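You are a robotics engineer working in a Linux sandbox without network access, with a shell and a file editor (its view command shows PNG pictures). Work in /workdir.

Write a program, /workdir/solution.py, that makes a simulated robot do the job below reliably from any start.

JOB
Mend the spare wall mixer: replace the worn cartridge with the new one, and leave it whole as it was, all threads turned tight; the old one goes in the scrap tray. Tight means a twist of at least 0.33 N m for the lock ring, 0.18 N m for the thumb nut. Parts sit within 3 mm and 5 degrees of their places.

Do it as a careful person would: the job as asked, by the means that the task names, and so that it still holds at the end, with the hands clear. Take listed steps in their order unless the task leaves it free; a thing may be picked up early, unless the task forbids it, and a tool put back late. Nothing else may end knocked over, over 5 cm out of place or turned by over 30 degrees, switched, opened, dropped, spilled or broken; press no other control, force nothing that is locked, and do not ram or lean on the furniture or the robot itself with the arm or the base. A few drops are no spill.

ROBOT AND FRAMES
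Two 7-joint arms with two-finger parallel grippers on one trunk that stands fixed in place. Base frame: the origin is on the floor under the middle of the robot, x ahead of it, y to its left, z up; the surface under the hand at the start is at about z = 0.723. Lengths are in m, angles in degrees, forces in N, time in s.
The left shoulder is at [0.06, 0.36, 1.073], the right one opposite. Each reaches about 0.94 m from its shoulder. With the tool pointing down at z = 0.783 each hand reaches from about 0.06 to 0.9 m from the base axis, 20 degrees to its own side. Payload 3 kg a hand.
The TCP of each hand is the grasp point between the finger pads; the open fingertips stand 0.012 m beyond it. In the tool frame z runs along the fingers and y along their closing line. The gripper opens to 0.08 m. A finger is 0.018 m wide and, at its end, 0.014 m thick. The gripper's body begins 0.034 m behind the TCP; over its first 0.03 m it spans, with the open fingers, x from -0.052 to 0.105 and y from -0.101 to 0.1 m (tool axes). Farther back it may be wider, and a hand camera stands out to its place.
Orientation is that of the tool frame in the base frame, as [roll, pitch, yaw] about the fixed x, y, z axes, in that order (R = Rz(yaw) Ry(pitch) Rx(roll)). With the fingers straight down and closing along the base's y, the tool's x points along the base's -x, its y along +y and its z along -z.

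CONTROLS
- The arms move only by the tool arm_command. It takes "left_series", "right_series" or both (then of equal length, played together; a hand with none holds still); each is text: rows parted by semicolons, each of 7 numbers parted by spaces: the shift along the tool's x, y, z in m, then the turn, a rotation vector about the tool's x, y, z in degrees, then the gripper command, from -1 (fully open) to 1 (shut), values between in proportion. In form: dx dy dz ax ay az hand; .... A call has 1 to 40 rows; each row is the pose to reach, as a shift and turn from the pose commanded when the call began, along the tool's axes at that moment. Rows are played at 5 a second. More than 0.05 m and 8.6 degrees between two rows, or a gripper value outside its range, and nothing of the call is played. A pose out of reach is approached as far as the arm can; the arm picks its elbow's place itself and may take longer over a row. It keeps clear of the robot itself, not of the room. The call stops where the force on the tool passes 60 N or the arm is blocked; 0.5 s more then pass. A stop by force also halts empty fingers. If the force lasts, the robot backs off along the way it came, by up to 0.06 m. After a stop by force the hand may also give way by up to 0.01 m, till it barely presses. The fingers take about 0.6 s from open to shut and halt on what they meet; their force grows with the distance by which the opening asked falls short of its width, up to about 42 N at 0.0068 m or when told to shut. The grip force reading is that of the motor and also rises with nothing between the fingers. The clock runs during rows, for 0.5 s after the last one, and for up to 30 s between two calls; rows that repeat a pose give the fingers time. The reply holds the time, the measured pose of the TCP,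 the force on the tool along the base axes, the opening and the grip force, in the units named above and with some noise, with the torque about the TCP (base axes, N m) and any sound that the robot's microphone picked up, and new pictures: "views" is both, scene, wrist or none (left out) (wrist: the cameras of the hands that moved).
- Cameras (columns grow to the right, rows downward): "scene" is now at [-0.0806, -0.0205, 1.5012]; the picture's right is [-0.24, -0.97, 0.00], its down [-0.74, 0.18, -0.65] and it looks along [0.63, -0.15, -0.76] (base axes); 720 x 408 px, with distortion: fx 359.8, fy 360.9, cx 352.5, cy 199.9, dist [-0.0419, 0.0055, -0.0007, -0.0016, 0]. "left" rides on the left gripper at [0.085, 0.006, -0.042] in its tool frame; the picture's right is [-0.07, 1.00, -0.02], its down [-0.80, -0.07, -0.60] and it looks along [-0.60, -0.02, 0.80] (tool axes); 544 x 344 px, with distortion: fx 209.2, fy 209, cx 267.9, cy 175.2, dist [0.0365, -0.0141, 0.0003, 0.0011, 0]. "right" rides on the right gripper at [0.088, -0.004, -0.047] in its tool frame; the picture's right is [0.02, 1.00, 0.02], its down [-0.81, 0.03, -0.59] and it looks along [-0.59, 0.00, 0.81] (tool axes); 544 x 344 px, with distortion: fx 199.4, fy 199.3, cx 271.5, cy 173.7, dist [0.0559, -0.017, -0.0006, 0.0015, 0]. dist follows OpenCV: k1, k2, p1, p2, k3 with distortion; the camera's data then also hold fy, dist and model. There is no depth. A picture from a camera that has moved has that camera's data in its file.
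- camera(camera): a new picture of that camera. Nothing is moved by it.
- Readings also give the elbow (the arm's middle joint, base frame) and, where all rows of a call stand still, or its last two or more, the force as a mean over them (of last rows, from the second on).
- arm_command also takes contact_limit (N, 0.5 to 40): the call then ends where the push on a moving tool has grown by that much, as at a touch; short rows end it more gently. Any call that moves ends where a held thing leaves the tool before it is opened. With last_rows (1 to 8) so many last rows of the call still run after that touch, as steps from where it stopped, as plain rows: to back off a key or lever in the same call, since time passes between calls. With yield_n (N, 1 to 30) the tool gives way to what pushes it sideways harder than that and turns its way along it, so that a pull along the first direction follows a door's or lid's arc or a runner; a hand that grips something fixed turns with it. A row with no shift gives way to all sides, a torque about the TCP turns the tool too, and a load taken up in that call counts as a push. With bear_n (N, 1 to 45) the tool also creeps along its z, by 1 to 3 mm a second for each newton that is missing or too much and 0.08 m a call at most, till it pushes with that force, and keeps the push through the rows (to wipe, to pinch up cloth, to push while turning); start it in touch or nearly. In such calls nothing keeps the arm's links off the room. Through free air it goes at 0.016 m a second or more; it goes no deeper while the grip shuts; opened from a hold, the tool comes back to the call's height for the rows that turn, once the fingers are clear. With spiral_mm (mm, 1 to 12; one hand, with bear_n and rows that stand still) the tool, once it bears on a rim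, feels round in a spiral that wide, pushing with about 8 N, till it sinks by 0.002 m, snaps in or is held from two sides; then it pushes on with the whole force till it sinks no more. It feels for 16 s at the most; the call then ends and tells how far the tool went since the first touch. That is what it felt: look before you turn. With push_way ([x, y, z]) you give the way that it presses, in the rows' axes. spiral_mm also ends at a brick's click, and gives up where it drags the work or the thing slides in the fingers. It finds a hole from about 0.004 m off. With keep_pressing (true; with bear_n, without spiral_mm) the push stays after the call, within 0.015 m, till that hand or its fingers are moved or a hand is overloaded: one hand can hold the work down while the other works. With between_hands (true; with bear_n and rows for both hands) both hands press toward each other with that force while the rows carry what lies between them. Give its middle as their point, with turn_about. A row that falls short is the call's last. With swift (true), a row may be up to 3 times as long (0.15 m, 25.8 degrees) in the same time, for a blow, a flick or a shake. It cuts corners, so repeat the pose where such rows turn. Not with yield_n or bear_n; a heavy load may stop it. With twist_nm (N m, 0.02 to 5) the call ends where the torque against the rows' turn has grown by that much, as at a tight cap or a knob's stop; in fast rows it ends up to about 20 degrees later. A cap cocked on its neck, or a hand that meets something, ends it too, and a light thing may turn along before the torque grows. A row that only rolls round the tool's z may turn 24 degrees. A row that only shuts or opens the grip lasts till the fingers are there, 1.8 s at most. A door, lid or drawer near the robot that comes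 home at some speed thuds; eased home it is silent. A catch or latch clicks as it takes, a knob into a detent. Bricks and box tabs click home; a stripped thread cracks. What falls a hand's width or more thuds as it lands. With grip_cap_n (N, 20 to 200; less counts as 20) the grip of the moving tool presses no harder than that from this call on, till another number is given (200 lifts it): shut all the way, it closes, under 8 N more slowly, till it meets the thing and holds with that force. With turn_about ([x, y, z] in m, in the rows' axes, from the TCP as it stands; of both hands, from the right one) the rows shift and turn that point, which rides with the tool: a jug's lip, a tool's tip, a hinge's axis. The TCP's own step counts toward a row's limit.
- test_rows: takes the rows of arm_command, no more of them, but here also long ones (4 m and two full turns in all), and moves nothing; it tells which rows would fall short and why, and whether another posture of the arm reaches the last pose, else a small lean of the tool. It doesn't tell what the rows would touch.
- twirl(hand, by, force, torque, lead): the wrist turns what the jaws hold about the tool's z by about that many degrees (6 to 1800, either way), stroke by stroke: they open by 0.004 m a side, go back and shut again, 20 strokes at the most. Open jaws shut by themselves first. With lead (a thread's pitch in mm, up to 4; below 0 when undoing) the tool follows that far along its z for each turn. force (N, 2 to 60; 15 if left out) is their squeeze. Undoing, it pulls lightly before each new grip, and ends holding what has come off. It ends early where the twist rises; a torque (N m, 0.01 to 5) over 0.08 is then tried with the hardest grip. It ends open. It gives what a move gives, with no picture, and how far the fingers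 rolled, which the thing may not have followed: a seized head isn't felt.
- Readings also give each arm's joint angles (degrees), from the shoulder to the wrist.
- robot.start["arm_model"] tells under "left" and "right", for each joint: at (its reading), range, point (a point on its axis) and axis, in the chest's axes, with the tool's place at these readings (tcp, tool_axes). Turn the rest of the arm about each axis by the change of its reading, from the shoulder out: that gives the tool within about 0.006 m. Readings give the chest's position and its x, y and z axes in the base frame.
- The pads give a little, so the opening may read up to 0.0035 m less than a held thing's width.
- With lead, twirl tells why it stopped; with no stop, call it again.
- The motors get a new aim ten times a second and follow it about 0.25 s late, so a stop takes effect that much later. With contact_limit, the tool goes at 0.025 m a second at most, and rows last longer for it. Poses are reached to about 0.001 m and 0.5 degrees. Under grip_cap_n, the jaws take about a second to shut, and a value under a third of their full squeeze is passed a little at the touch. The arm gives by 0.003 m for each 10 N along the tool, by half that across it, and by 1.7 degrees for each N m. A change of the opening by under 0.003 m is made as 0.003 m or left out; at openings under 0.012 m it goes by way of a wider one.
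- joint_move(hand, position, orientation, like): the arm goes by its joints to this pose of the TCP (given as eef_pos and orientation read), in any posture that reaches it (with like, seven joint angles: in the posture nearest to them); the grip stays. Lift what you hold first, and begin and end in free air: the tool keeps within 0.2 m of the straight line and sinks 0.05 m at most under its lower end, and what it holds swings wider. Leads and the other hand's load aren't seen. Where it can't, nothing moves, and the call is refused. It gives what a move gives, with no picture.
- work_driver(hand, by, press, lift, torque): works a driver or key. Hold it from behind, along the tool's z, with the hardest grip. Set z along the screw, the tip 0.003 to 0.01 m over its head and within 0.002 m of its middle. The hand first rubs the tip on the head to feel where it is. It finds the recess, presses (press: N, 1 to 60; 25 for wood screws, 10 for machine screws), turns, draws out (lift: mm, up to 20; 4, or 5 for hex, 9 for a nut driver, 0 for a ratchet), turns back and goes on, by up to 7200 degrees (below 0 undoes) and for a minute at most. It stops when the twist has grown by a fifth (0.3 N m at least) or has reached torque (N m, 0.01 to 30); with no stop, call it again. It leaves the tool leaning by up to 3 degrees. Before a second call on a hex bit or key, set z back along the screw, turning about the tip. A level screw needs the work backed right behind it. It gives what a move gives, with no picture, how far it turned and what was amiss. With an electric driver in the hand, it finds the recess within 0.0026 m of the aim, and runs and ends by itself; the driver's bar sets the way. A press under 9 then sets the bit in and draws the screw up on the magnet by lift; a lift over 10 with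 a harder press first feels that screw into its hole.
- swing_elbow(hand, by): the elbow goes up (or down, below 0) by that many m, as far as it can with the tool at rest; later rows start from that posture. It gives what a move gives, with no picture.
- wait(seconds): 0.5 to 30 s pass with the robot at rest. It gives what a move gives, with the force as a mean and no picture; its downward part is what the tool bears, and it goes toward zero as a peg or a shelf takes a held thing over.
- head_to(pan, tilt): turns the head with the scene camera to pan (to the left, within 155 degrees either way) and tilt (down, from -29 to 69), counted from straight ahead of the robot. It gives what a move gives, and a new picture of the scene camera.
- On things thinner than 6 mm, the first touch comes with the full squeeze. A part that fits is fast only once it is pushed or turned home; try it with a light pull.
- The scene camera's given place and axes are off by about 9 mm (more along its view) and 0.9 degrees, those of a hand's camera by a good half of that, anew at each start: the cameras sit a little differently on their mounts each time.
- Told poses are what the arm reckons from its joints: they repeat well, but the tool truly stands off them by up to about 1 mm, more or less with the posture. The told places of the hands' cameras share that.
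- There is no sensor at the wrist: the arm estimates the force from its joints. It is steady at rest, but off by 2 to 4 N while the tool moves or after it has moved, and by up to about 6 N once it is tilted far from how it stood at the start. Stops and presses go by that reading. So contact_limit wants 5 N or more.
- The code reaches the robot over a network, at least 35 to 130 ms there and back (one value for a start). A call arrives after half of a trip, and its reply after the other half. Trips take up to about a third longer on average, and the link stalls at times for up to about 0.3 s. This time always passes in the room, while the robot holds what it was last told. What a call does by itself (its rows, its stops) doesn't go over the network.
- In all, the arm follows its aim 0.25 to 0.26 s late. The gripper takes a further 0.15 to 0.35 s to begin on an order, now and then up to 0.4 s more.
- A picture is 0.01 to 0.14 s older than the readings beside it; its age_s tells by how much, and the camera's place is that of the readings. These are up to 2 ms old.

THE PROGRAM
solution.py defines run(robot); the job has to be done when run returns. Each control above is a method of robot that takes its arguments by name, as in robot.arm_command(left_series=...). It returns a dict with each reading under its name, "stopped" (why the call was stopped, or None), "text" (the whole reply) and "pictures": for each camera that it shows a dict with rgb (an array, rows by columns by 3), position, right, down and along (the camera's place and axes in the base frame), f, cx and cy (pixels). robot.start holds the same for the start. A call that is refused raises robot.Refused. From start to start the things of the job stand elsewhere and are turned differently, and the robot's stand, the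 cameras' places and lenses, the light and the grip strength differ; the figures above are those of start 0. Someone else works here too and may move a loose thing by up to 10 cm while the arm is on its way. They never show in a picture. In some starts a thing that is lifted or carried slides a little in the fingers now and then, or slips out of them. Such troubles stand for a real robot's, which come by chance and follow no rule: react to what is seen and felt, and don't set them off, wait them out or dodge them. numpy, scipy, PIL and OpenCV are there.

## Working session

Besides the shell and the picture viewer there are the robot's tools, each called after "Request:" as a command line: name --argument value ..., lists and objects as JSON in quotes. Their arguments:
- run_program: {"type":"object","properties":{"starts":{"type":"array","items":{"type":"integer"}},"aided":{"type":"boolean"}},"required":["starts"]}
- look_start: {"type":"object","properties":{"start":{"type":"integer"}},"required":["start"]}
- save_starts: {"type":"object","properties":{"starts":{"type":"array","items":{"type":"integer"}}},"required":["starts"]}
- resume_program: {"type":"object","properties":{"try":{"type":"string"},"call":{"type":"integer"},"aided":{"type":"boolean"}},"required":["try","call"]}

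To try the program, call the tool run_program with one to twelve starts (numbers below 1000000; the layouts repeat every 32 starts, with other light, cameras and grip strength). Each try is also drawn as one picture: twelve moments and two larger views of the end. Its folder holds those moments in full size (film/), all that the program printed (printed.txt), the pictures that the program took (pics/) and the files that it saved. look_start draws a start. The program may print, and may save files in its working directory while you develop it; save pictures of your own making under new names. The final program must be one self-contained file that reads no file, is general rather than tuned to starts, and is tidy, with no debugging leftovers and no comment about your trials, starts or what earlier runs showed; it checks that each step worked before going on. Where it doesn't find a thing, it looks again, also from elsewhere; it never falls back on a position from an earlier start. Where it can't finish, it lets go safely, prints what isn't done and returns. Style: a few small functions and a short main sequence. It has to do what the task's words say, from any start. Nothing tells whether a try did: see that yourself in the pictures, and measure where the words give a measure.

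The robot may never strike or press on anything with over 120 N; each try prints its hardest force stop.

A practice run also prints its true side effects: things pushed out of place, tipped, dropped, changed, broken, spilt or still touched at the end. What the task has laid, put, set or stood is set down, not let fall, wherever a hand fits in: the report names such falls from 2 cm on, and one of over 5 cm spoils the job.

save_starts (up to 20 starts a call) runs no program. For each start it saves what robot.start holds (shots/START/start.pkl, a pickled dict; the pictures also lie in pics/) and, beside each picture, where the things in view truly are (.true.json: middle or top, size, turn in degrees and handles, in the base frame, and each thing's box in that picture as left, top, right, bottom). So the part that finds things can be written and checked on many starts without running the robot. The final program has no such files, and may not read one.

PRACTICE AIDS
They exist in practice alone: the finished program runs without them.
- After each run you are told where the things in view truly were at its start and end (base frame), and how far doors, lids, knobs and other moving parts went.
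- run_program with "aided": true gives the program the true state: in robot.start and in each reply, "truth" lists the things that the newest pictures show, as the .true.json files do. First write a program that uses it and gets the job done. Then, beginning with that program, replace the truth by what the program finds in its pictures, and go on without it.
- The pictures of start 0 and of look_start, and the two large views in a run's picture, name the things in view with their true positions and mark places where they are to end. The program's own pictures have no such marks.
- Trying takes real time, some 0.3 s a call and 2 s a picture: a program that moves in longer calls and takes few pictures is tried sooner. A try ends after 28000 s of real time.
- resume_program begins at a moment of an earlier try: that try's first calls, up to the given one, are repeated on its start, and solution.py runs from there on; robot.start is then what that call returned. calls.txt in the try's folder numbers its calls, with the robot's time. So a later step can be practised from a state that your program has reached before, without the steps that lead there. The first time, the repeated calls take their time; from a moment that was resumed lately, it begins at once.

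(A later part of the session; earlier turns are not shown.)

```bash
cd /workdir && sleep 2; sed -n 861,1400p solution.py
```

```text
def search(bench, part):
    """Looks for the part all over the table."""
    for view in bench.look_about(part.trace):
        if any(measure(bench, part, guess, True) for guess in sightings(bench, view, part)):
            return
    raise Trouble(f"the {part.name} is nowhere to be seen")


def locate(bench, part):
    """Finds the part: where it was left or lost, or else anywhere."""
    if part.pose is not None:
        if measure(bench, part, part.pose, not part.upright):
            return
        part.trace, part.pose = part.middle, None
    elif apart(pose(*part.trace), bench.mixer) < 0.06 and measure(bench, part, bench.seat(part)):
        return
    elif measure(bench, part, pose(*bench.floor(part.trace)), True):
        return
    search(bench, part)


# ---------------------------------------------------------------- handling parts

PLAY = 20 * MM  # how much wider than a part the jaws open
PUSH_FIT = 49  # N to push the cartridge home or pull it out


def workable(bench, arm, hand, width, room):
    """Whether the arm gets to this pose, touching nothing and keeping off the leaflet behind the work."""
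    if not arm.reaches(hand):
        return False
    bulk = placed(hand, arm.bulk(min(width + PLAY, WIDE)))
    return room(bulk).min() > 2 * MM and bench.behind(bulk).max() < max(0, bench.behind(hand[:3, 3]) + 0.072)


def upright_grips(bench, part, fitting):
    """Hand poses around a standing part, each with the part's width and a drawback."""
    for rank, (height, width, turn) in enumerate(part.holds[:1] if fitting else part.holds):
        if bench.on_mixer(part):
            height = max(height, bench.palm_on_stud - part.pose[2, 3])
        for yaw in range(0, 1 if fitting and part.keyed else 360, turn):
            for lean in [0] if fitting else range(-40, 41, 10):
                yield part.pose @ pose(z=height + abs(lean) * 0.1 * MM, yaw=yaw, pitch=lean), width, 60 * rank


def fallen_grips(part):
    """Hand poses across the waist of a part that lies on another face, each with its width and a drawback."""
    waist = placed(part.pose, [0, 0, 0.47 * part.shape.points[:, 2].max()])
    waist[2] = max(waist[2], placed(part.pose, part.shape.points)[:, 2].min() + TIPS + 7 * MM)
    for turn in range(0, 360, 180 if part.keyed or abs(part.pose[2, 2]) < 0.7 else 30):
        level = pose(*waist, part.heading + turn)
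        width = np.ptp(placed(inv(level) @ part.pose, part.shape.hulls[0].points)[:, 1])
        for hand in level @ pose(pitch=np.arange(-30, 51, 5)):
            if placed(inv(hand) @ part.pose, part.shape.points)[:, 2].max() < PALM - MM:
                yield hand, width, 0


def choose_grip(bench, part, goals, fitting=False):
    """The easiest (arm, hand pose, width) to take the part with and hold it at one of the goals, or None."""
    room = bench.headroom([other for other in bench.parts if other is part or bench.on_mixer(other)])
    if part.upright:  # the jaws will set it straight
        axis = bench.mixer[:2, 3] if bench.on_mixer(part) else part.middle[:2]
        part.pose = pose(*axis, part.pose[2, 3], bearing((part.pose if part.keyed else bench.mixer)[:, 0]))
    grips = [(awkwardness(bench, hand) + drawback + 150 * bench.arms.index(arm), arm, hand, width)
             for hand, width, drawback in (upright_grips(bench, part, fitting) if part.upright else fallen_grips(part))
             for arm in (bench.arms[:1] if fitting else bench.arms)]
    for _, arm, hand, width in sorted(grips, key=lambda grip: grip[0]):
        ends = goals @ inv(part.pose) @ hand
        if workable(bench, arm, hand, width, room) and any(workable(bench, arm, end, width, room) for end in ends):
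            return arm, hand, width
    return None


def awkwardness(bench, hand):
    return 4 * tilt_of(hand) + abs(bearing((inv(bench.mixer) @ hand)[:, 0]))


def easiest_goal(bench, goals):
    """The pose among these that the held part is put in most easily, or None."""
    arm, room = bench.arm, bench.headroom([part for part in bench.parts if part is bench.held or bench.on_mixer(part)])
    goals = [goal for goal in goals if workable(bench, arm, raised(goal @ inv(bench.grip), 5 * MM), arm.opening, room)]
    return min(goals, key=lambda goal: awkwardness(bench, goal @ inv(bench.grip)), default=None)


def turned_round(frame, keyed=False):
    return frame @ pose(yaw=np.arange(0, 360, 360 if keyed else 15))


def room_around(bench, part):
    """A function that tells how far the part is, in some pose, from all else and from the lane."""
    solid = cKDTree(np.vstack([bench.obstacles([part]), placed(bench.mixer, LANE)])[:, :2])
    return lambda frame: solid.query(placed(frame, part.shape.points)[:, :2])[0].min()


def free_places(bench, part, arms, wanted=0.07):
    """Some places on the table before the mixer that these arms reach: near ones with the wanted room first."""
    room, places = room_around(bench, part), []
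    for x, y, _ in WORK_AREA:
        place = bench.mixer @ pose(x, y)
        if all(0.33 < norm(place[:2, 3] - arm.shoulder[:2]) < 0.72 for arm in arms) and room(place) > 0.04:
            places.append((-min(room(place), wanted), np.hypot(x + 0.05, y - 0.08), place))
    return [place for *_, place in sorted(places, key=lambda entry: entry[:2])[:40:10]]


def entry(bench, part):
    """How far above its seat the part meets the mixer."""
    return (COLLAR_TOP if len(part.holds) > 1 else STUD_TOP) * bench.unit - part.seat


def grasp(bench, part, arm, hand, width):
    bench.change_to(arm)
    above = raised(hand, placed(part.pose, part.shape.points)[:, 2].max() + TIPS + 20 * MM - hand[2, 3])
    bench.travel(above)
    arm.settle(above, MM)
    if not bench.on_mixer(part):
        if fit_outline([arm.look()], part.shape, part.pose, [MM, MM, 0, 0, 0, 0])[1] < 0.8 * GOOD_MATCH:
            raise Trouble(f"the {part.name} has moved")
    arm.jaws(width + PLAY)
    arm.press(arm.hand[2, 3] - hand[2, 3], 10, 4 * MM)
    short = arm.hand[2, 3] - hand[2, 3]
    if short > 5 * MM:
        raise Trouble(f"the fingers met something beside the {part.name}")
    arm.settle(raised(hand, max(0, short)), 0.3 * MM)
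    arm.jaws(0)
    if abs(arm.opening - width) > 4 * MM:
        raise Trouble(f"the jaws did not close on the {part.name}")


def unscrew(arm, part):
    """Turns the gripped part until a light pull lifts it."""
    start = arm.hand
    for turn in (360, 720, 360, 360, 360, 360):
        if not arm.press(-6 * MM, 10):
            return
        arm.move(start)
        arm.twirl(by=-turn, torque=0.9)
        arm.settle(start, 0.5 * MM)
        arm.jaws(0)
    raise Trouble(f"the {part.name} does not come off its thread")


def pick_up(bench, part, arm, hand, width):
    grasp(bench, part, arm, hand, width)
    hand, seated = arm.hand, bench.on_mixer(part)
    if seated and part.thread:
        unscrew(arm, part)
        part.pose[2, 3] = max(part.pose[2, 3], bench.seat(part)[2, 3] + part.proud)
    bench.held, bench.grip = part, inv(hand) @ part.pose
    if seated and part.proud and not part.thread:
        arm.push(-PUSH_FIT)
    if seated and (rise := entry(bench, part) + 5 * MM - height_over_seat(bench)) > 0:
        arm.press(-rise, 25, 4 * MM)
        if height_over_seat(bench) < entry(bench, part):
            raise Trouble(f"the {part.name} did not come away")


def height_over_seat(bench):
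    return (bench.arm.hand @ bench.grip - bench.seat(bench.held))[2, 3]


def let_go(bench):
    """Opens the jaws where they are and draws the hand up, making sure that nothing comes along."""
    arm, part = bench.arm, bench.held
    if part:
        bench.held, part.pose = None, arm.hand @ bench.grip
        if not arm.holding or tilt_of(part.pose) > 5:
            part.trace, part.pose = part.middle, None
    start, gap = arm.hand, arm.opening + PLAY / 2
    for _ in range(3):
        arm.jaws(gap)
        arm.press(arm.hand[2, 3] - start[2, 3] + 2 * MM, 6)  # strips off a light part that clings to a pad
        arm.jaws(gap + PLAY / 2)
        arm.move(raised(arm.hand, 70 * MM), 15 * MM)
        arm.jaws(0)
        if arm.opening < 3 * MM:
            break
    arm.jaws(WIDE)


def set_down(bench, goal):
    arm, into_tray = bench.arm, bench.over_tray(goal[:3, 3])
    bench.carry(raised(goal, 40 * MM if into_tray else CLEARANCE))
    bottom = (goal @ inv(bench.grip))[2, 3]
    arm.press(arm.hand[2, 3] - bottom + arm.sag + 5 * MM, 6)
    if arm.hand[2, 3] - bottom > CLEARANCE or apart(arm.hand @ bench.grip, goal) > CLEARANCE:
        raise Trouble(f"the {bench.held.name} does not get to its place")
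    let_go(bench)


def shift(bench, part, goals):
    """Moves the part into one of these poses. Tells whether there was a way to."""
    if plan := choose_grip(bench, part, goals):
        pick_up(bench, part, *plan)
        if (goal := easiest_goal(bench, goals)) is None:
            raise Trouble(f"the {part.name} cannot be put down in this grip")
        set_down(bench, goal)
    return bool(plan)


def as_it_lies(part):
    """The pose in which the part rests evenly over the origin, on the face that it lies on now."""
    points = placed(part.pose, part.shape.points)
    low, high = points.min(0), points.max(0)
    return pose() if part.upright else pose(*-(low + high)[:2] / 2, -low[2]) @ part.pose


def put_aside(bench, part, arms):
    """Moves the part to a free place, if possible with its key or blade toward the robot. Tells whether it could."""
    choices = itertools.product((part.keyed and part.upright, False), free_places(bench, part, arms))
    return any(shift(bench, part, turned_round(place, keyed) @ as_it_lies(part)) for keyed, place in choices)


def clear_around(bench, part, reach):
    """Puts aside one of the loose parts that lie this close to the part. Tells whether it could."""
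    outline = cKDTree(placed(part.pose, part.shape.points))
    gaps = {other: outline.query(placed(other.pose, other.shape.points))[0].min()
            for other in bench.parts if other is not part and bench.on_table(other)}
    for other in sorted(gaps, key=gaps.get):
        if gaps[other] < reach:
            locate(bench, other)
            if put_aside(bench, other, bench.arms[:1]):
                return True
    return False


def sweeps(bench, part):
    """Lines of hand poses along which the shut fingertips push the part toward open table, the best first."""
    solid, points = cKDTree(bench.obstacles([part])[:, :2]), placed(part.pose, part.shape.hulls[0].points)
    ways = pose(*part.middle[:2], points[:, 2].min(), bearing(bench.mixer[:, 0]) + np.arange(0, 360, 30))
    openness = [solid.query(placed(way, [0.06, 0, 0])[:2])[0] - 0.01 * way[0, 0] for way in ways]
    heights = np.arange(8 * MM, np.ptp(points[:, 2]) - 2 * MM, 2 * MM)
    for way in ways[np.argsort(openness)[:-7:-1]]:
        stations = placed(inv(way), points)[:, 0].min() + np.linspace(-20, 30, 4) * MM
        for lean, height, yaw in itertools.product((0, -15, 15, -30, 30, 45), heights, (180, 0, 90, 270)):
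            yield way @ pose(x=stations, z=height, yaw=yaw, pitch=lean) @ pose(z=TIPS)


def rake_out(bench, part):
    """Pushes a part that the jaws cannot get round away from what it lies against. Tells whether it could."""
    room = bench.headroom([part])
    for hands, arm in itertools.product(sweeps(bench, part), bench.arms):
        if not bench.on_mixer(part) and all(workable(bench, arm, hand, -PLAY, room) for hand in hands):
            bench.change_to(arm)
            bench.travel(raised(hands[0], 0.05))
            arm.jaws(0)
            bench.travel(hands[0])
            arm.play(hands, contact_limit=10)
            arm.move(raised(arm.hand, 0.06))
            arm.jaws(WIDE)
            part.trace, part.pose = hands[-1][:3, 3], None
            return True
    return False


def park(bench, part, arms):
    """Puts the part aside where these arms reach it, or else makes room to take it."""
    if not (put_aside(bench, part, arms) or clear_around(bench, part, 0.035)
            or rake_out(bench, part) or clear_around(bench, part, 0.12)):
        raise Trouble(f"there is no way to take the {part.name} and put it down")


def tip_over(bench, part):
    """Turns a fallen part on to its next face, or else moves it to where there is room for that."""
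    level, tips = pose(yaw=part.heading), [(80, 0), (75, 0), (75, 8), (70, 8), (65, 8)]  # degrees, mm over the table
    if part.name == "lever":
        level, tips = level @ pose(yaw=90), [(55, 48), (50, 40)]
    places = free_places(bench, part, bench.arms[:1], 0.13)[:2]
    for (angle, height), place in itertools.product([*tips, (0, 0)], places):
        turns = pose(pitch=min(angle, tilt_of(part.pose)) * np.array([1, -1]))
        tipped = min(level @ turns @ inv(level) @ part.pose, key=tilt_of)
        if shift(bench, part, turned_round(raised(place, height * MM)) @ part.shape.resting(tipped)):
            return
    park(bench, part, bench.arms)


def free_hand(bench):
    """After a mishap: a part that is still held and not on the mixer goes on the table."""
    arm, part = bench.arm, bench.held
    if part and arm.holding:
        bench.grip = raised(bench.grip, -arm.sag)
        part.pose = arm.hand @ bench.grip
        if not bench.on_mixer(part) or height_over_seat(bench) > entry(bench, part) - 5 * MM:
            goals = [goal for place in free_places(bench, part, [arm]) for goal in turned_round(place)]
            if (goal := easiest_goal(bench, goals @ as_it_lies(part))) is None:
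                raise Trouble(f"there is no room to put the {part.name} down")
            return set_down(bench, goal)
    let_go(bench)


# ---------------------------------------------------------------- the job

RING_DRAG = 2  # degrees by which the lock ring takes the cartridge along within the play of its key


def take_off(bench, part):
    for _ in range(4):
        locate(bench, part)
        if not bench.on_mixer(part):
            return
        park(bench, part, bench.arms[:1])
    raise Trouble(f"the {part.name} is still on the mixer")


def spread_out(bench, parts):
    """Moves parts that have fallen close to something to free places, while the mixer is low."""
    for part in parts:
        if part.pose is None or room_around(bench, part)(part.pose) < 0.06:
            locate(bench, part)
            if put_aside(bench, part, bench.arms[:1]) or rake_out(bench, part):
                locate(bench, part)


def scrap(bench, part):
    for _ in range(6):
        find_tray(bench)
        locate(bench, part)
        if bench.over_tray(part.middle):
            return
        lays = [lay for lay in turned_round(pose(z=TRAY_FLOOR)) @ as_it_lies(part)
                if abs(placed(lay, part.shape.points)[:, 0]).max() < 39 * MM]
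        if not shift(bench, part, bench.tray @ lays):
            park(bench, part, bench.arms)
    raise Trouble(f"the {part.name} is not in the scrap tray")


def fetch(bench, part):
    """Takes the part in a grip for fitting, by way of the table if there is no such grip yet."""
    for _ in range(10):
        locate(bench, part)
        if not part.upright:
            tip_over(bench, part)
        elif plan := choose_grip(bench, part, turned_round(bench.seat(part), part.keyed), fitting=True):
            return pick_up(bench, part, *plan)
        else:
            park(bench, part, bench.arms)
    raise Trouble(f"no grip on the {part.name} serves")


def line_up(bench, part):
    """Brings the held part over the mixer, and looks where the two are by now. Gives the hand's pose at the seat."""
    arm, over = bench.arm, entry(bench, part) + CLEARANCE
    turn = pose(yaw=RING_DRAG * (part.name != "lever") if part.keyed else bearing(bench.grip[:, 0]))
    bench.carry(raised(bench.seat(part) @ turn, over))
    view, believed = arm.look(), arm.hand @ bench.grip
    fit_mixer(bench, [view], PLACE)
    found, score = fit_outline([view], part.shape, believed, [MM, MM, 3 * MM, 2 * part.keyed, 2, 0])
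    if score > GOOD_MATCH:
        slide = numbers(inv(believed) @ found)
        bench.grip = bench.grip @ pose(z=slide[2], yaw=slide[3] * (part.name == "lever"))
    return bench.seat(part) @ turn @ inv(bench.grip)


def insert(bench, part):
    """Lowers the held part on its seat, or on the start of its thread or push fit."""
    arm = bench.arm
    arm.settle(raised(line_up(bench, part), entry(bench, part) + 7 * MM), 0.2 * MM)
    for _ in range(4):
        if not arm.press(height_over_seat(bench) - part.proud - 3 * MM, 7):
            arm.press(part.proud + 8 * MM, 7, MM)
        if height_over_seat(bench) < part.proud + 5 * MM:
            return
        arm.play([arm.hand] * 3, bear_n=8, spiral_mm=3)
    raise Trouble(f"the {part.name} does not go down")


def tighten(bench, part):
    """Screws the part down in short bouts, so that the fingers stay deep and the palm clear of the stud."""
    arm, (pitch, tight), (height, width, _) = bench.arm, part.thread, part.holds[0]
    arm.jaws(arm.opening + PLAY / 2)
    bench.held, part.pose = None, bench.seat(part)
    arm.press(arm.hand[2, 3] - part.pose[2, 3] - height, 6, MM)
    if part.pose[2, 3] + height < bench.palm_on_stud:
        arm.push(5)
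    lowest = pose(*bench.mixer[:2, 3], arm.hand[2, 3] + MM, bearing(arm.hand[:, 0]))

    def bout(turn, torque):
        arm.settle(raised(lowest, pitch * MM * turn / 360), 0.4 * MM)
        stopped = arm.twirl(by=turn, lead=pitch, torque=torque)
        reached = "rose to the torque" in str(stopped)
        if stopped and not reached:  # the fingers slid up or off
            arm.jaws(width + PLAY)
            lowest[2, 3] -= 0.5 * MM
        return reached

    if next((count for count in range(14) if bout(240, 1.25 * tight)), 0) < 2:
        raise Trouble(f"the {part.name} does not run down its thread and turn tight")
    for _ in range(2):  # a thread that was stopped in full swing gives a little more
        bout(30, 1.6 * tight)


def check_seat(bench, part):
    if not measure(bench, part, bench.seat(part)):
        raise Trouble(f"the {part.name} is not on the mixer")
    offset = inv(bench.seat(part)) @ part.pose
    if norm(offset[:2, 3]) > 3 * MM or not -5 * MM < offset[2, 3] < 3 * MM or tilt_of(offset) > 8:
        raise Trouble(f"the {part.name} does not sit right")


def fit(bench, part):
    fetch(bench, part)
    insert(bench, part)
    if part.thread:
        tighten(bench, part)
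    elif part.proud:
        bench.arm.push(PUSH_FIT)
    let_go(bench)
    check_seat(bench, part)


def persist(step, bench, *things, tries=6):
    """Does a step, and after a mishap frees the hand and begins it anew."""
    for attempt in range(1, tries + 1):
        try:
            if attempt > 1:
                free_hand(bench)
            return step(bench, *things)
        except (Trouble, bench.robot.Refused) as trouble:
            if attempt == tries:
                raise Trouble(trouble) from trouble
            print(f"Setback: {trouble}.")


def take_stock(bench):
    find_mixer(bench)
    *fitted, new = bench.parts = make_parts(bench.unit)
    for part in fitted:
        part.pose = bench.seat(part)
    new.trace = placed(bench.mixer, [0, -0.1, 0])
    persist(find_tray, bench, tries=2)
    persist(search, bench, new, tries=2)


def mend(bench):
    nut, lever, sleeve, ring, worn, new = bench.parts
    for part in nut, lever, sleeve, ring:
        persist(take_off, bench, part)
    persist(scrap, bench, worn)
    persist(spread_out, bench, [ring, sleeve, lever, nut])
    for part in new, ring, sleeve, lever, nut:
        persist(fit, bench, part)
    persist(scrap, bench, worn)
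    if not measure(bench, lever, bench.seat(lever)) or abs(bearing((inv(bench.mixer) @ lever.pose)[:, 0])) > 5:
        raise Trouble("the lever stands askew")


def withdraw(bench):
    if bench.mixer is not None:
        bench.travel(bench.arm.home)


def give_up(bench, trouble):
    print(f"The mixer is not mended: {trouble}.")
    with suppress(Trouble):
        persist(free_hand, bench, tries=2)
    with suppress(Trouble, bench.robot.Refused):
        if bench.held:
            bench.arm.press(0.2, 6, 5 * MM)
            let_go(bench)
    for part in bench.parts:
        worn = part.name == "worn cartridge"
        if part.pose is None or not (bench.over_tray(part.middle) if worn else bench.on_mixer(part)):
            print(f"The {part.name} is not in its place.")


def run(robot):
    bench = Bench(robot)
    try:
        take_stock(bench)
        persist(mend, bench, tries=2)
        print("The mixer is mended, and the worn cartridge is in the scrap tray.")
    except (Trouble, robot.Refused) as trouble:
        give_up(bench, trouble)
    with suppress(Trouble):
        persist(withdraw, bench, tries=2)
```

Request:
run_program --starts '[300,301,302,303,304,305,306,307,308,309,310,311]'

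```text
start 300: the program ran to its end; ended at 1432 s after 593 calls; force stops 0; side effects: none; picture: runs/044_start300/film.png
truly, at the start (base frame, m): new cartridge middle [0.491, 0.239, 0.75], turned 11.0 degrees; cover sleeve middle [0.669, 0.349, 0.805], turned -76.0 degrees; mixer lever middle [0.633, 0.34, 0.834], turned -76.0 degrees; thumb nut middle [0.669, 0.349, 0.854], turned -76.0 degrees; scrap top [0.736, 0.099, 0.714], turned -74.0 degrees; scrap tray middle [0.736, 0.099, 0.724], turned -74.0 degrees
truly, at the end (base frame, m): cover sleeve middle [0.67, 0.348, 0.804], turned -76.0 degrees; mixer lever middle [0.634, 0.339, 0.834], turned -75.0 degrees; thumb nut middle [0.669, 0.349, 0.854], turned 25.0 degrees; worn cartridge middle [0.733, 0.098, 0.754], turned -74.0 degrees; scrap top [0.736, 0.099, 0.714], turned -74.0 degrees
The mixer is mended, and the worn cartridge is in the scrap tray.

start 301: the program ran to its end; ended at 1498 s after 603 calls; force stops 0; side effects: none; picture: runs/044_start301/film.png
truly, at the start (base frame, m): new cartridge middle [0.614, 0.33, 0.755], turned 130.0 degrees; cover sleeve middle [0.735, 0.241, 0.811], turned -88.0 degrees; mixer lever middle [0.696, 0.24, 0.841], turned -88.0 degrees; thumb nut middle [0.735, 0.241, 0.863], turned 178.0 degrees; scrap top [0.745, -0.067, 0.718], turned -102.0 degrees; scrap tray middle [0.745, -0.067, 0.727], turned -102.0 degrees
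truly, at the end (base frame, m): cover sleeve middle [0.734, 0.24, 0.811], turned -74.0 degrees; mixer lever middle [0.697, 0.238, 0.842], turned -86.0 degrees; thumb nut middle [0.735, 0.241, 0.863], turned 18.0 degrees; worn cartridge middle [0.74, -0.068, 0.759], turned -87.0 degrees; scrap top [0.745, -0.067, 0.718], turned -102.0 degrees
The mixer is mended, and the worn cartridge is in the scrap tray.

start 302: the program ran to its end; ended at 1560 s after 677 calls; force stops 0; side effects: none; picture: runs/044_start302/film.png
truly, at the start (base frame, m): new cartridge middle [0.71, -0.13, 0.76], turned -47.0 degrees; cover sleeve middle [0.721, 0.106, 0.815], turned -87.0 degrees; mixer lever middle [0.684, 0.103, 0.845], turned -87.0 degrees; thumb nut middle [0.721, 0.106, 0.865], turned -87.0 degrees; scrap top [0.737, -0.222, 0.724], turned -86.0 degrees; scrap tray middle [0.737, -0.222, 0.733], turned -86.0 degrees
truly, at the end (base frame, m): cover sleeve middle [0.721, 0.105, 0.815], turned -87.0 degrees; mixer lever middle [0.685, 0.103, 0.845], turned -86.0 degrees; thumb nut middle [0.721, 0.106, 0.865], turned -9.0 degrees; worn cartridge middle [0.729, -0.222, 0.764], turned -85.0 degrees; scrap top [0.737, -0.222, 0.724], turned -86.0 degrees
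Setback: the part slipped out of the fingers.
The mixer is mended, and the worn cartridge is in the scrap tray.

start 303: the program ran to its end; ended at 1297 s after 550 calls; force stops 0; side effects: none; picture: runs/044_start303/film.png
truly, at the start (base frame, m): new cartridge middle [0.733, 0.009, 0.764], turned -67.0 degrees; cover sleeve middle [0.622, 0.172, 0.818], turned -80.0 degrees; mixer lever middle [0.586, 0.165, 0.845], turned -80.0 degrees; thumb nut middle [0.622, 0.172, 0.869], turned 133.0 degrees; scrap top [0.621, -0.121, 0.729], turned -139.0 degrees; scrap tray middle [0.621, -0.121, 0.739], turned -139.0 degrees
truly, at the end (base frame, m): cover sleeve middle [0.622, 0.171, 0.818], turned -80.0 degrees; mixer lever middle [0.587, 0.163, 0.847], turned -78.0 degrees; thumb nut middle [0.622, 0.172, 0.867], turned -180.0 degrees; worn cartridge middle [0.619, -0.121, 0.768], turned -79.0 degrees; scrap top [0.621, -0.121, 0.729], turned -139.0 degrees
The mixer is mended, and the worn cartridge is in the scrap tray.

start 304: the program ran to its end; ended at 1225 s after 544 calls; force stops 0; side effects: none; picture: runs/044_start304/film.png
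truly, at the start (base frame, m): new cartridge middle [0.644, -0.005, 0.752], turned -106.0 degrees; cover sleeve middle [0.687, 0.232, 0.802], turned -77.0 degrees; mixer lever middle [0.653, 0.224, 0.828], turned -77.0 degrees; thumb nut middle [0.687, 0.232, 0.849], turned -94.0 degrees; scrap top [0.752, 0.02, 0.719], turned -9.0 degrees; scrap tray middle [0.752, 0.02, 0.728], turned -9.0 degrees
truly, at the end (base frame, m): cover sleeve middle [0.687, 0.232, 0.802], turned -77.0 degrees; mixer lever middle [0.654, 0.224, 0.829], turned -77.0 degrees; thumb nut middle [0.687, 0.232, 0.848], turned 89.0 degrees; worn cartridge middle [0.748, 0.019, 0.756], turned -84.0 degrees; scrap top [0.752, 0.02, 0.719], turned -9.0 degrees
The mixer is mended, and the worn cartridge is in the scrap tray.

start 305: the program ran to its end; ended at 5678 s after 3518 calls; force stops 0; side effects: mx ring on the floor; picture: runs/044_start305/film.png
truly, at the start (base frame, m): new cartridge middle [0.534, -0.05, 0.769], turned -109.0 degrees; cover sleeve middle [0.694, 0.078, 0.821], turned -100.0 degrees; mixer lever middle [0.658, 0.084, 0.85], turned -100.0 degrees; thumb nut middle [0.694, 0.078, 0.87], turned -12.0 degrees; scrap top [0.676, -0.234, 0.734], turned 124.0 degrees; scrap tray middle [0.676, -0.234, 0.744], turned 124.0 degrees
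truly, at the end (base frame, m): new cartridge middle [0.534, -0.05, 0.769], turned -109.0 degrees; cover sleeve middle [0.551, 0.307, 0.747], turned -100.0 degrees; mixer lever middle [0.476, 0.199, 0.74], turned -100.0 degrees; lock ring middle [0.775, -1.343, 0.032], turned -122.0 degrees; thumb nut middle [0.695, 0.301, 0.739], turned -10.0 degrees; worn cartridge middle [0.693, 0.078, 0.833], turned -100.0 degrees; scrap top [0.676, -0.234, 0.734], turned 124.0 degrees
Setback: the part slipped out of the fingers.
Setback: the part slipped out of the fingers.
Setback: the lock ring is nowhere to be seen.
Setback: the lock ring is nowhere to be seen.
Setback: the lock ring is nowhere to be seen.
Setback: the lock ring is nowhere to be seen.
Setback: the lock ring is nowhere to be seen.
Setback: the lock ring is nowhere to be seen.
Setback: the lock ring is nowhere to be seen.
Setback: the lock ring is nowhere to be seen.
Setback: the lock ring is nowhere to be seen.
The mixer is not mended: the lock ring is nowhere to be seen.
The thumb nut is not in its place.
The lever is not in its place.
The cover sleeve is not in its place.
The lock ring is not in its place.
The worn cartridge is not in its place.
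The new cartridge is not in its place.

start 306: the program ran to its end; ended at 1319 s after 549 calls; force stops 0; side effects: none; picture: runs/044_start306/film.png
truly, at the start (base frame, m): new cartridge middle [0.661, 0.05, 0.756], turned -57.0 degrees; cover sleeve middle [0.631, 0.216, 0.812], turned -85.0 degrees; mixer lever middle [0.592, 0.213, 0.843], turned -85.0 degrees; thumb nut middle [0.631, 0.216, 0.864], turned -12.0 degrees; scrap top [0.539, -0.016, 0.719], turned -90.0 degrees; scrap tray middle [0.539, -0.016, 0.729], turned -90.0 degrees
truly, at the end (base frame, m): cover sleeve middle [0.631, 0.216, 0.812], turned -84.0 degrees; mixer lever middle [0.594, 0.211, 0.843], turned -84.0 degrees; thumb nut middle [0.631, 0.216, 0.864], turned 6.0 degrees; worn cartridge middle [0.536, -0.016, 0.76], turned -89.0 degrees; scrap top [0.539, -0.016, 0.719], turned -90.0 degrees
The mixer is mended, and the worn cartridge is in the scrap tray.

start 307: the program ran to its end; ended at 1382 s after 577 calls; force stops 0; side effects: none; picture: runs/044_start307/film.png
truly, at the start (base frame, m): new cartridge middle [0.62, -0.237, 0.755], turned -74.0 degrees; cover sleeve middle [0.728, -0.03, 0.805], turned -105.0 degrees; mixer lever middle [0.695, -0.021, 0.832], turned -105.0 degrees; thumb nut middle [0.728, -0.03, 0.852], turned 62.0 degrees; scrap top [0.652, -0.364, 0.722], turned -100.0 degrees; scrap tray middle [0.652, -0.364, 0.731], turned -100.0 degrees
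truly, at the end (base frame, m): new cartridge middle [0.727, -0.029, 0.816], turned -102.0 degrees; cover sleeve middle [0.728, -0.03, 0.805], turned -105.0 degrees; mixer lever middle [0.695, -0.022, 0.833], turned -103.0 degrees; thumb nut middle [0.728, -0.03, 0.851], turned 59.0 degrees; worn cartridge middle [0.648, -0.363, 0.759], turned -99.0 degrees; scrap top [0.652, -0.364, 0.722], turned -100.0 degrees
The mixer is mended, and the worn cartridge is in the scrap tray.

start 308: the program ran to its end; ended at 1512 s after 665 calls; force stops 0; side effects: none; picture: runs/044_start308/film.png
truly, at the start (base frame, m): new cartridge middle [0.772, -0.027, 0.753], turned -1.0 degrees; cover sleeve middle [0.73, 0.141, 0.806], turned -98.0 degrees; mixer lever middle [0.694, 0.146, 0.834], turned -98.0 degrees; thumb nut middle [0.73, 0.141, 0.854], turned 22.0 degrees; scrap top [0.743, -0.117, 0.718], turned -47.0 degrees; scrap tray middle [0.743, -0.117, 0.728], turned -47.0 degrees
truly, at the end (base frame, m): cover sleeve middle [0.731, 0.141, 0.805], turned -98.0 degrees; mixer lever middle [0.695, 0.145, 0.834], turned -97.0 degrees; thumb nut middle [0.73, 0.141, 0.854], turned 81.0 degrees; worn cartridge middle [0.739, -0.117, 0.757], turned -106.0 degrees; scrap top [0.743, -0.118, 0.718], turned -47.0 degrees
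Setback: the part slipped out of the fingers.
The mixer is mended, and the worn cartridge is in the scrap tray.

start 309: the program ran to its end; ended at 1457 s after 616 calls; force stops 0; side effects: none; picture: runs/044_start309/film.png
truly, at the start (base frame, m): new cartridge middle [0.709, -0.032, 0.755], turned 44.0 degrees; cover sleeve middle [0.708, 0.144, 0.812], turned -83.0 degrees; mixer lever middle [0.67, 0.14, 0.842], turned -83.0 degrees; thumb nut middle [0.708, 0.144, 0.863], turned -83.0 degrees; scrap top [0.739, -0.19, 0.718], turned -102.0 degrees; scrap tray middle [0.739, -0.19, 0.728], turned -102.0 degrees
truly, at the end (base frame, m): cover sleeve middle [0.708, 0.144, 0.811], turned -83.0 degrees; mixer lever middle [0.671, 0.139, 0.842], turned -83.0 degrees; thumb nut middle [0.708, 0.144, 0.863], turned 79.0 degrees; worn cartridge middle [0.731, -0.188, 0.759], turned -102.0 degrees; scrap top [0.739, -0.19, 0.718], turned -102.0 degrees
The mixer is mended, and the worn cartridge is in the scrap tray.

start 310: the program ran to its end; ended at 1496 s after 627 calls; force stops 0; side effects: none; picture: runs/044_start310/film.png
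truly, at the start (base frame, m): new cartridge middle [0.787, -0.174, 0.752], turned 101.0 degrees; cover sleeve middle [0.743, 0.025, 0.803], turned -99.0 degrees; mixer lever middle [0.708, 0.03, 0.832], turned -99.0 degrees; thumb nut middle [0.743, 0.025, 0.851], turned -99.0 degrees; scrap top [0.702, -0.318, 0.718], turned -108.0 degrees
truly, at the end (base frame, m): cover sleeve middle [0.743, 0.025, 0.803], turned -99.0 degrees; mixer lever middle [0.708, 0.028, 0.832], turned -97.0 degrees; thumb nut middle [0.743, 0.025, 0.851], turned 152.0 degrees; worn cartridge middle [0.698, -0.316, 0.756], turned -93.0 degrees; scrap top [0.702, -0.318, 0.718], turned -108.0 degrees
The mixer is mended, and the worn cartridge is in the scrap tray.

start 311: the program ran to its end; ended at 1625 s after 681 calls; force stops 0; side effects: none; picture: runs/044_start311/film.png
truly, at the start (base frame, m): new cartridge middle [0.791, -0.183, 0.756], turned -166.0 degrees; cover sleeve middle [0.734, 0.081, 0.806], turned -95.0 degrees; mixer lever middle [0.7, 0.084, 0.832], turned -95.0 degrees; thumb nut middle [0.734, 0.081, 0.853], turned 16.0 degrees; scrap top [0.621, -0.107, 0.723], turned 98.0 degrees; scrap tray middle [0.621, -0.107, 0.732], turned 98.0 degrees
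truly, at the end (base frame, m): cover sleeve middle [0.734, 0.081, 0.806], turned -95.0 degrees; mixer lever middle [0.701, 0.082, 0.833], turned -93.0 degrees; thumb nut middle [0.734, 0.081, 0.852], turned 42.0 degrees; worn cartridge middle [0.617, -0.108, 0.76], turned -99.0 degrees; scrap top [0.621, -0.107, 0.723], turned 98.0 degrees
Setback: the hand met something on its way down.
Setback: the part slipped out of the fingers.
Setback: the part slipped out of the fingers.
The mixer is mended, and the worn cartridge is in the scrap tray.
```

```bash
cd /workdir && ls runs/044_start305 && ls runs/044_start305/pics | wc -l && grep -n "left the tool" runs/044_start305/calls.txt | cut -c1-300; head -5 runs/044_start305/calls.txt | cut -c1-300; cat dev/lg; cat dev/mp.py
```

```text
calls.txt
film
film.png
pics
printed.txt
solution.py
1692
1 3.0 s arm_command
2 5.2 s arm_command
3 5.2 s camera
4 6.4 s arm_command
5 6.4 s camera
#!/bin/bash
# lg RUN from to
awk -v a=${2:-0} -v b=${3:-99999} '($1+0>=a && $1+0<=b)' /workdir/runs/$1/log.txt | grep -v "measure -> True\| locate " | sed -e 's/  */ /g; s/\[ /[/g; s/fit_outline -> /FIT /; s/arm_command //; s/stopped in row [0-9]* ([a-z]* hand): //; s/.hand.: .[a-z]*., //; s/.contact_limit.: //; s/the commanded pose is now the measured one//' | cut -c1-${W:-200}
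import sys
from tools import *
# mp.py scale cols run:a:b ...
ims=[]; sc=float(sys.argv[1])
for spec in sys.argv[3:]:
    r,a,b=spec.split(':'); fs=picmap(glob.glob(f'/workdir/runs/{r}')[0])
    for k in sorted(fs):
        if int(a)<=k<=int(b):
            im=cv2.imread(fs[k])[...,::-1]
            if 'scene' not in fs[k]: im=im[::-1,::-1]
            else: im=cv2.resize(im,(544,344),interpolation=cv2.INTER_AREA)
            im=cv2.resize(im,None,fx=sc,fy=sc,interpolation=cv2.INTER_CUBIC if sc>=1 else cv2.INTER_AREA)
            im=(255*(im/255.)**0.75).astype(np.uint8); cv2.putText(im,'%s %d'%(r,k),(3,14),0,0.5,(255,255,0),1); ims.append(im)
montage(ims,int(sys.argv[2]),'/workdir/dev/m1.png')
```

View /workdir/runs/044_start305/film.png

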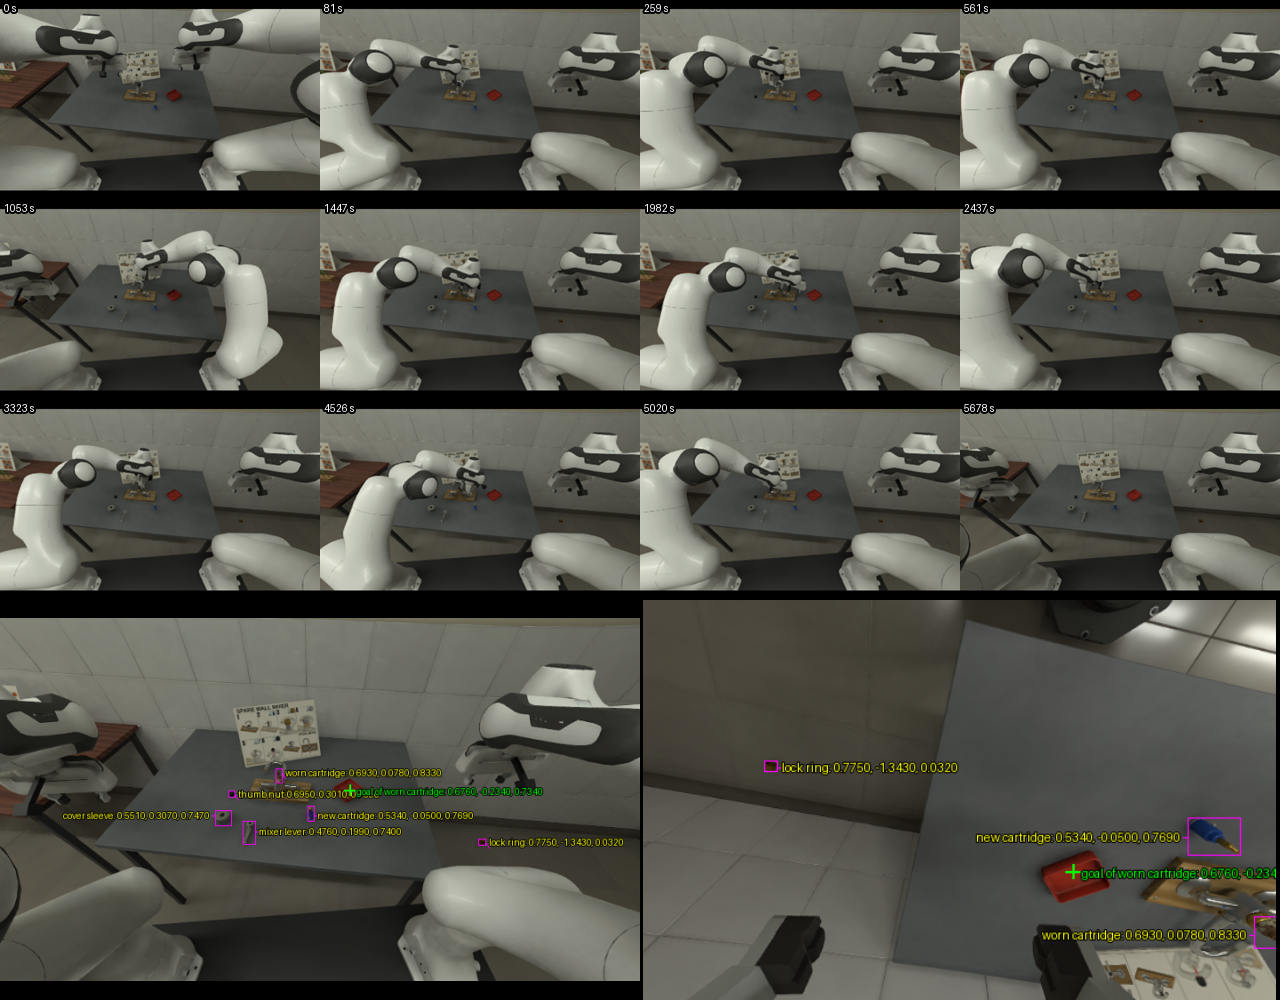

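```bash
cd /workdir && awk '$1>=150 && $1<=260' runs/044_start305/calls.txt | awk '{printf "%s:%s:%s  ", $1,$2,$4}'; echo; ls runs/044_start305/pics | grep png | sed -n 30,70p | tr '\n' ' '; cat dev/tools.py | head -60
```

```text
150:366.8:arm_command  151:367.9:arm_command  152:369.6:arm_command  153:371.0:arm_command  154:372.3:arm_command  155:375.3:arm_command  156:375.4:camera  157:380.4:arm_command  158:381.5:arm_command  159:381.6:camera  160:384.8:arm_command  161:384.8:camera  162:386.9:arm_command  163:390.4:arm_command  164:390.5:camera  165:395.5:arm_command  166:396.6:arm_command  167:396.7:camera  168:399.9:arm_command  169:399.9:camera  170:401.8:arm_command  171:402.5:arm_command  172:403.3:arm_command  173:404.4:arm_command  174:406.4:arm_command  175:407.2:arm_command  176:408.8:arm_command  177:410.3:arm_command  178:411.1:arm_command  179:441.9:twirl  180:442.6:arm_command  181:443.4:arm_command  182:444.1:arm_command  183:445.9:arm_command  184:447.4:arm_command  185:448.1:arm_command  186:504.1:twirl  187:504.8:arm_command  188:506.6:arm_command  189:507.9:arm_command  190:509.3:arm_command  191:510.5:arm_command  192:511.3:arm_command  193:512.2:arm_command  194:513.8:arm_command  195:514.9:arm_command  196:516.3:arm_command  197:519.1:arm_command  198:519.1:camera  199:524.1:arm_command  200:525.3:arm_command  201:525.4:camera  202:528.6:arm_command  203:528.7:camera  204:530.5:arm_command  205:531.3:arm_command  206:532.4:arm_command  207:534.8:arm_command  208:535.5:arm_command  209:536.3:arm_command  210:537.0:arm_command  211:538.7:arm_command  212:540.1:arm_command  213:543.8:arm_command  214:545.4:arm_command  215:546.5:arm_command  216:547.5:arm_command  217:548.5:arm_command  218:550.0:arm_command  219:551.2:arm_command  220:552.9:arm_command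  221:555.8:arm_command  222:555.9:camera  223:560.8:arm_command  224:562.0:arm_command  225:562.0:camera  226:565.2:arm_command  227:565.3:camera  228:566.6:arm_command  229:569.6:arm_command  230:569.6:camera  231:574.7:arm_command  232:575.7:arm_command  233:575.7:camera  234:578.9:arm_command  235:581.5:arm_command  236:582.2:arm_command  237:582.3:camera  238:583.8:arm_command  239:584.9:arm_command  240:585.0:camera  241:588.8:arm_command  242:589.9:arm_command  243:590.7:arm_command  244:590.7:camera  245:595.7:arm_command  246:596.7:arm_command  247:598.2:arm_command  248:599.0:arm_command  249:599.0:camera  250:600.0:arm_command  251:603.0:arm_command  252:603.0:camera  253:605.3:arm_command  254:608.9:arm_command  255:611.5:arm_command  256:612.2:arm_command  257:612.2:camera  258:617.2:arm_command  259:618.4:arm_command  260:619.9:arm_command  
1023_left.png 1028_left.png 1031_left.png 1036_left.png 1040_left.png 1042_left.png 1044_left.png 1048_left.png 1052_left.png 1056_left.png 1061_left.png 1067_left.png 1070_left.png 1076_left.png 107_left.png 1081_left.png 1083_left.png 1086_left.png 1088_left.png 1094_left.png 1099_left.png 1104_left.png 110_left.png 1110_left.png 1113_left.png 1118_left.png 1124_left.png 1129_left.png 112_left.png 1133_left.png 1135_left.png 1141_left.png 1146_left.png 1149_left.png 1152_left.png 1156_left.png 1159_left.png 1162_left.png 1166_left.png 1169_left.png 116_left.png import numpy as np, cv2, json, pickle, glob
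def load(png):
    c = json.load(open(png[:-4] + '.json'))
    c = {k: (np.array(v, float) if isinstance(v, list) else v) for k, v in c.items()}
    c['rgb'] = cv2.imread(png)[:, :, ::-1].copy()
    return c
def K(c): return np.array([[c['f'], 0, c['cx']], [0, c['fy'], c['cy']], [0, 0, 1.]])
def axes(c): return np.array([c['right'], c['down'], c['along']])
def ray(c, uv):
    n = cv2.undistortPoints(np.array(uv, float).reshape(-1, 1, 2), K(c), c['dist']).reshape(-1, 2)
    return np.c_[n, np.ones(len(n))] @ axes(c)
def proj(c, P):
    q = (np.atleast_2d(P) - c['position']) @ axes(c).T
    return cv2.projectPoints(q, np.zeros(3), np.zeros(3), K(c), c['dist'])[0].reshape(-1, 2)
def onz(c, uv, z):
    d = ray(c, uv); return c['position'] + d * ((z - c['position'][2]) / d[:, 2])[:, None]
def tri(obs):
    A = np.zeros((3, 3)); b = np.zeros(3)
    for c, uv in obs:
        d = ray(c, uv)[0]; d /= np.linalg.norm(d); M = np.eye(3) - np.outer(d, d); A += M; b += M @ c['position']
    return np.linalg.solve(A, b)
def montage(ims, cols, out=None):
    h = max(i.shape[0] for i in ims); w = max(i.shape[1] for i in ims)
    rows = (len(ims) + cols - 1) // cols
    M = np.zeros((rows * h, cols * w, 3), np.uint8)
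    for k, i in enumerate(ims):
        if i.ndim == 2: i = np.dstack([i] * 3)
        M[k // cols * h:k // cols * h + i.shape[0], k % cols * w:k % cols * w + i.shape[1]] = i
    if out: cv2.imwrite(out, M[:, :, ::-1])
    return M

def picmap(run):
    ns=[c[0] for c in pickle.load(open(run+'/calls.pkl','rb')) if c[1] in('camera','head_to')]
    fs=sorted((f for f in glob.glob(run+'/pics/*.png')),key=lambda f:int(f.split('/')[-1].split('_')[0]))
    return dict(zip(ns[::-1],fs[::-1]))
```

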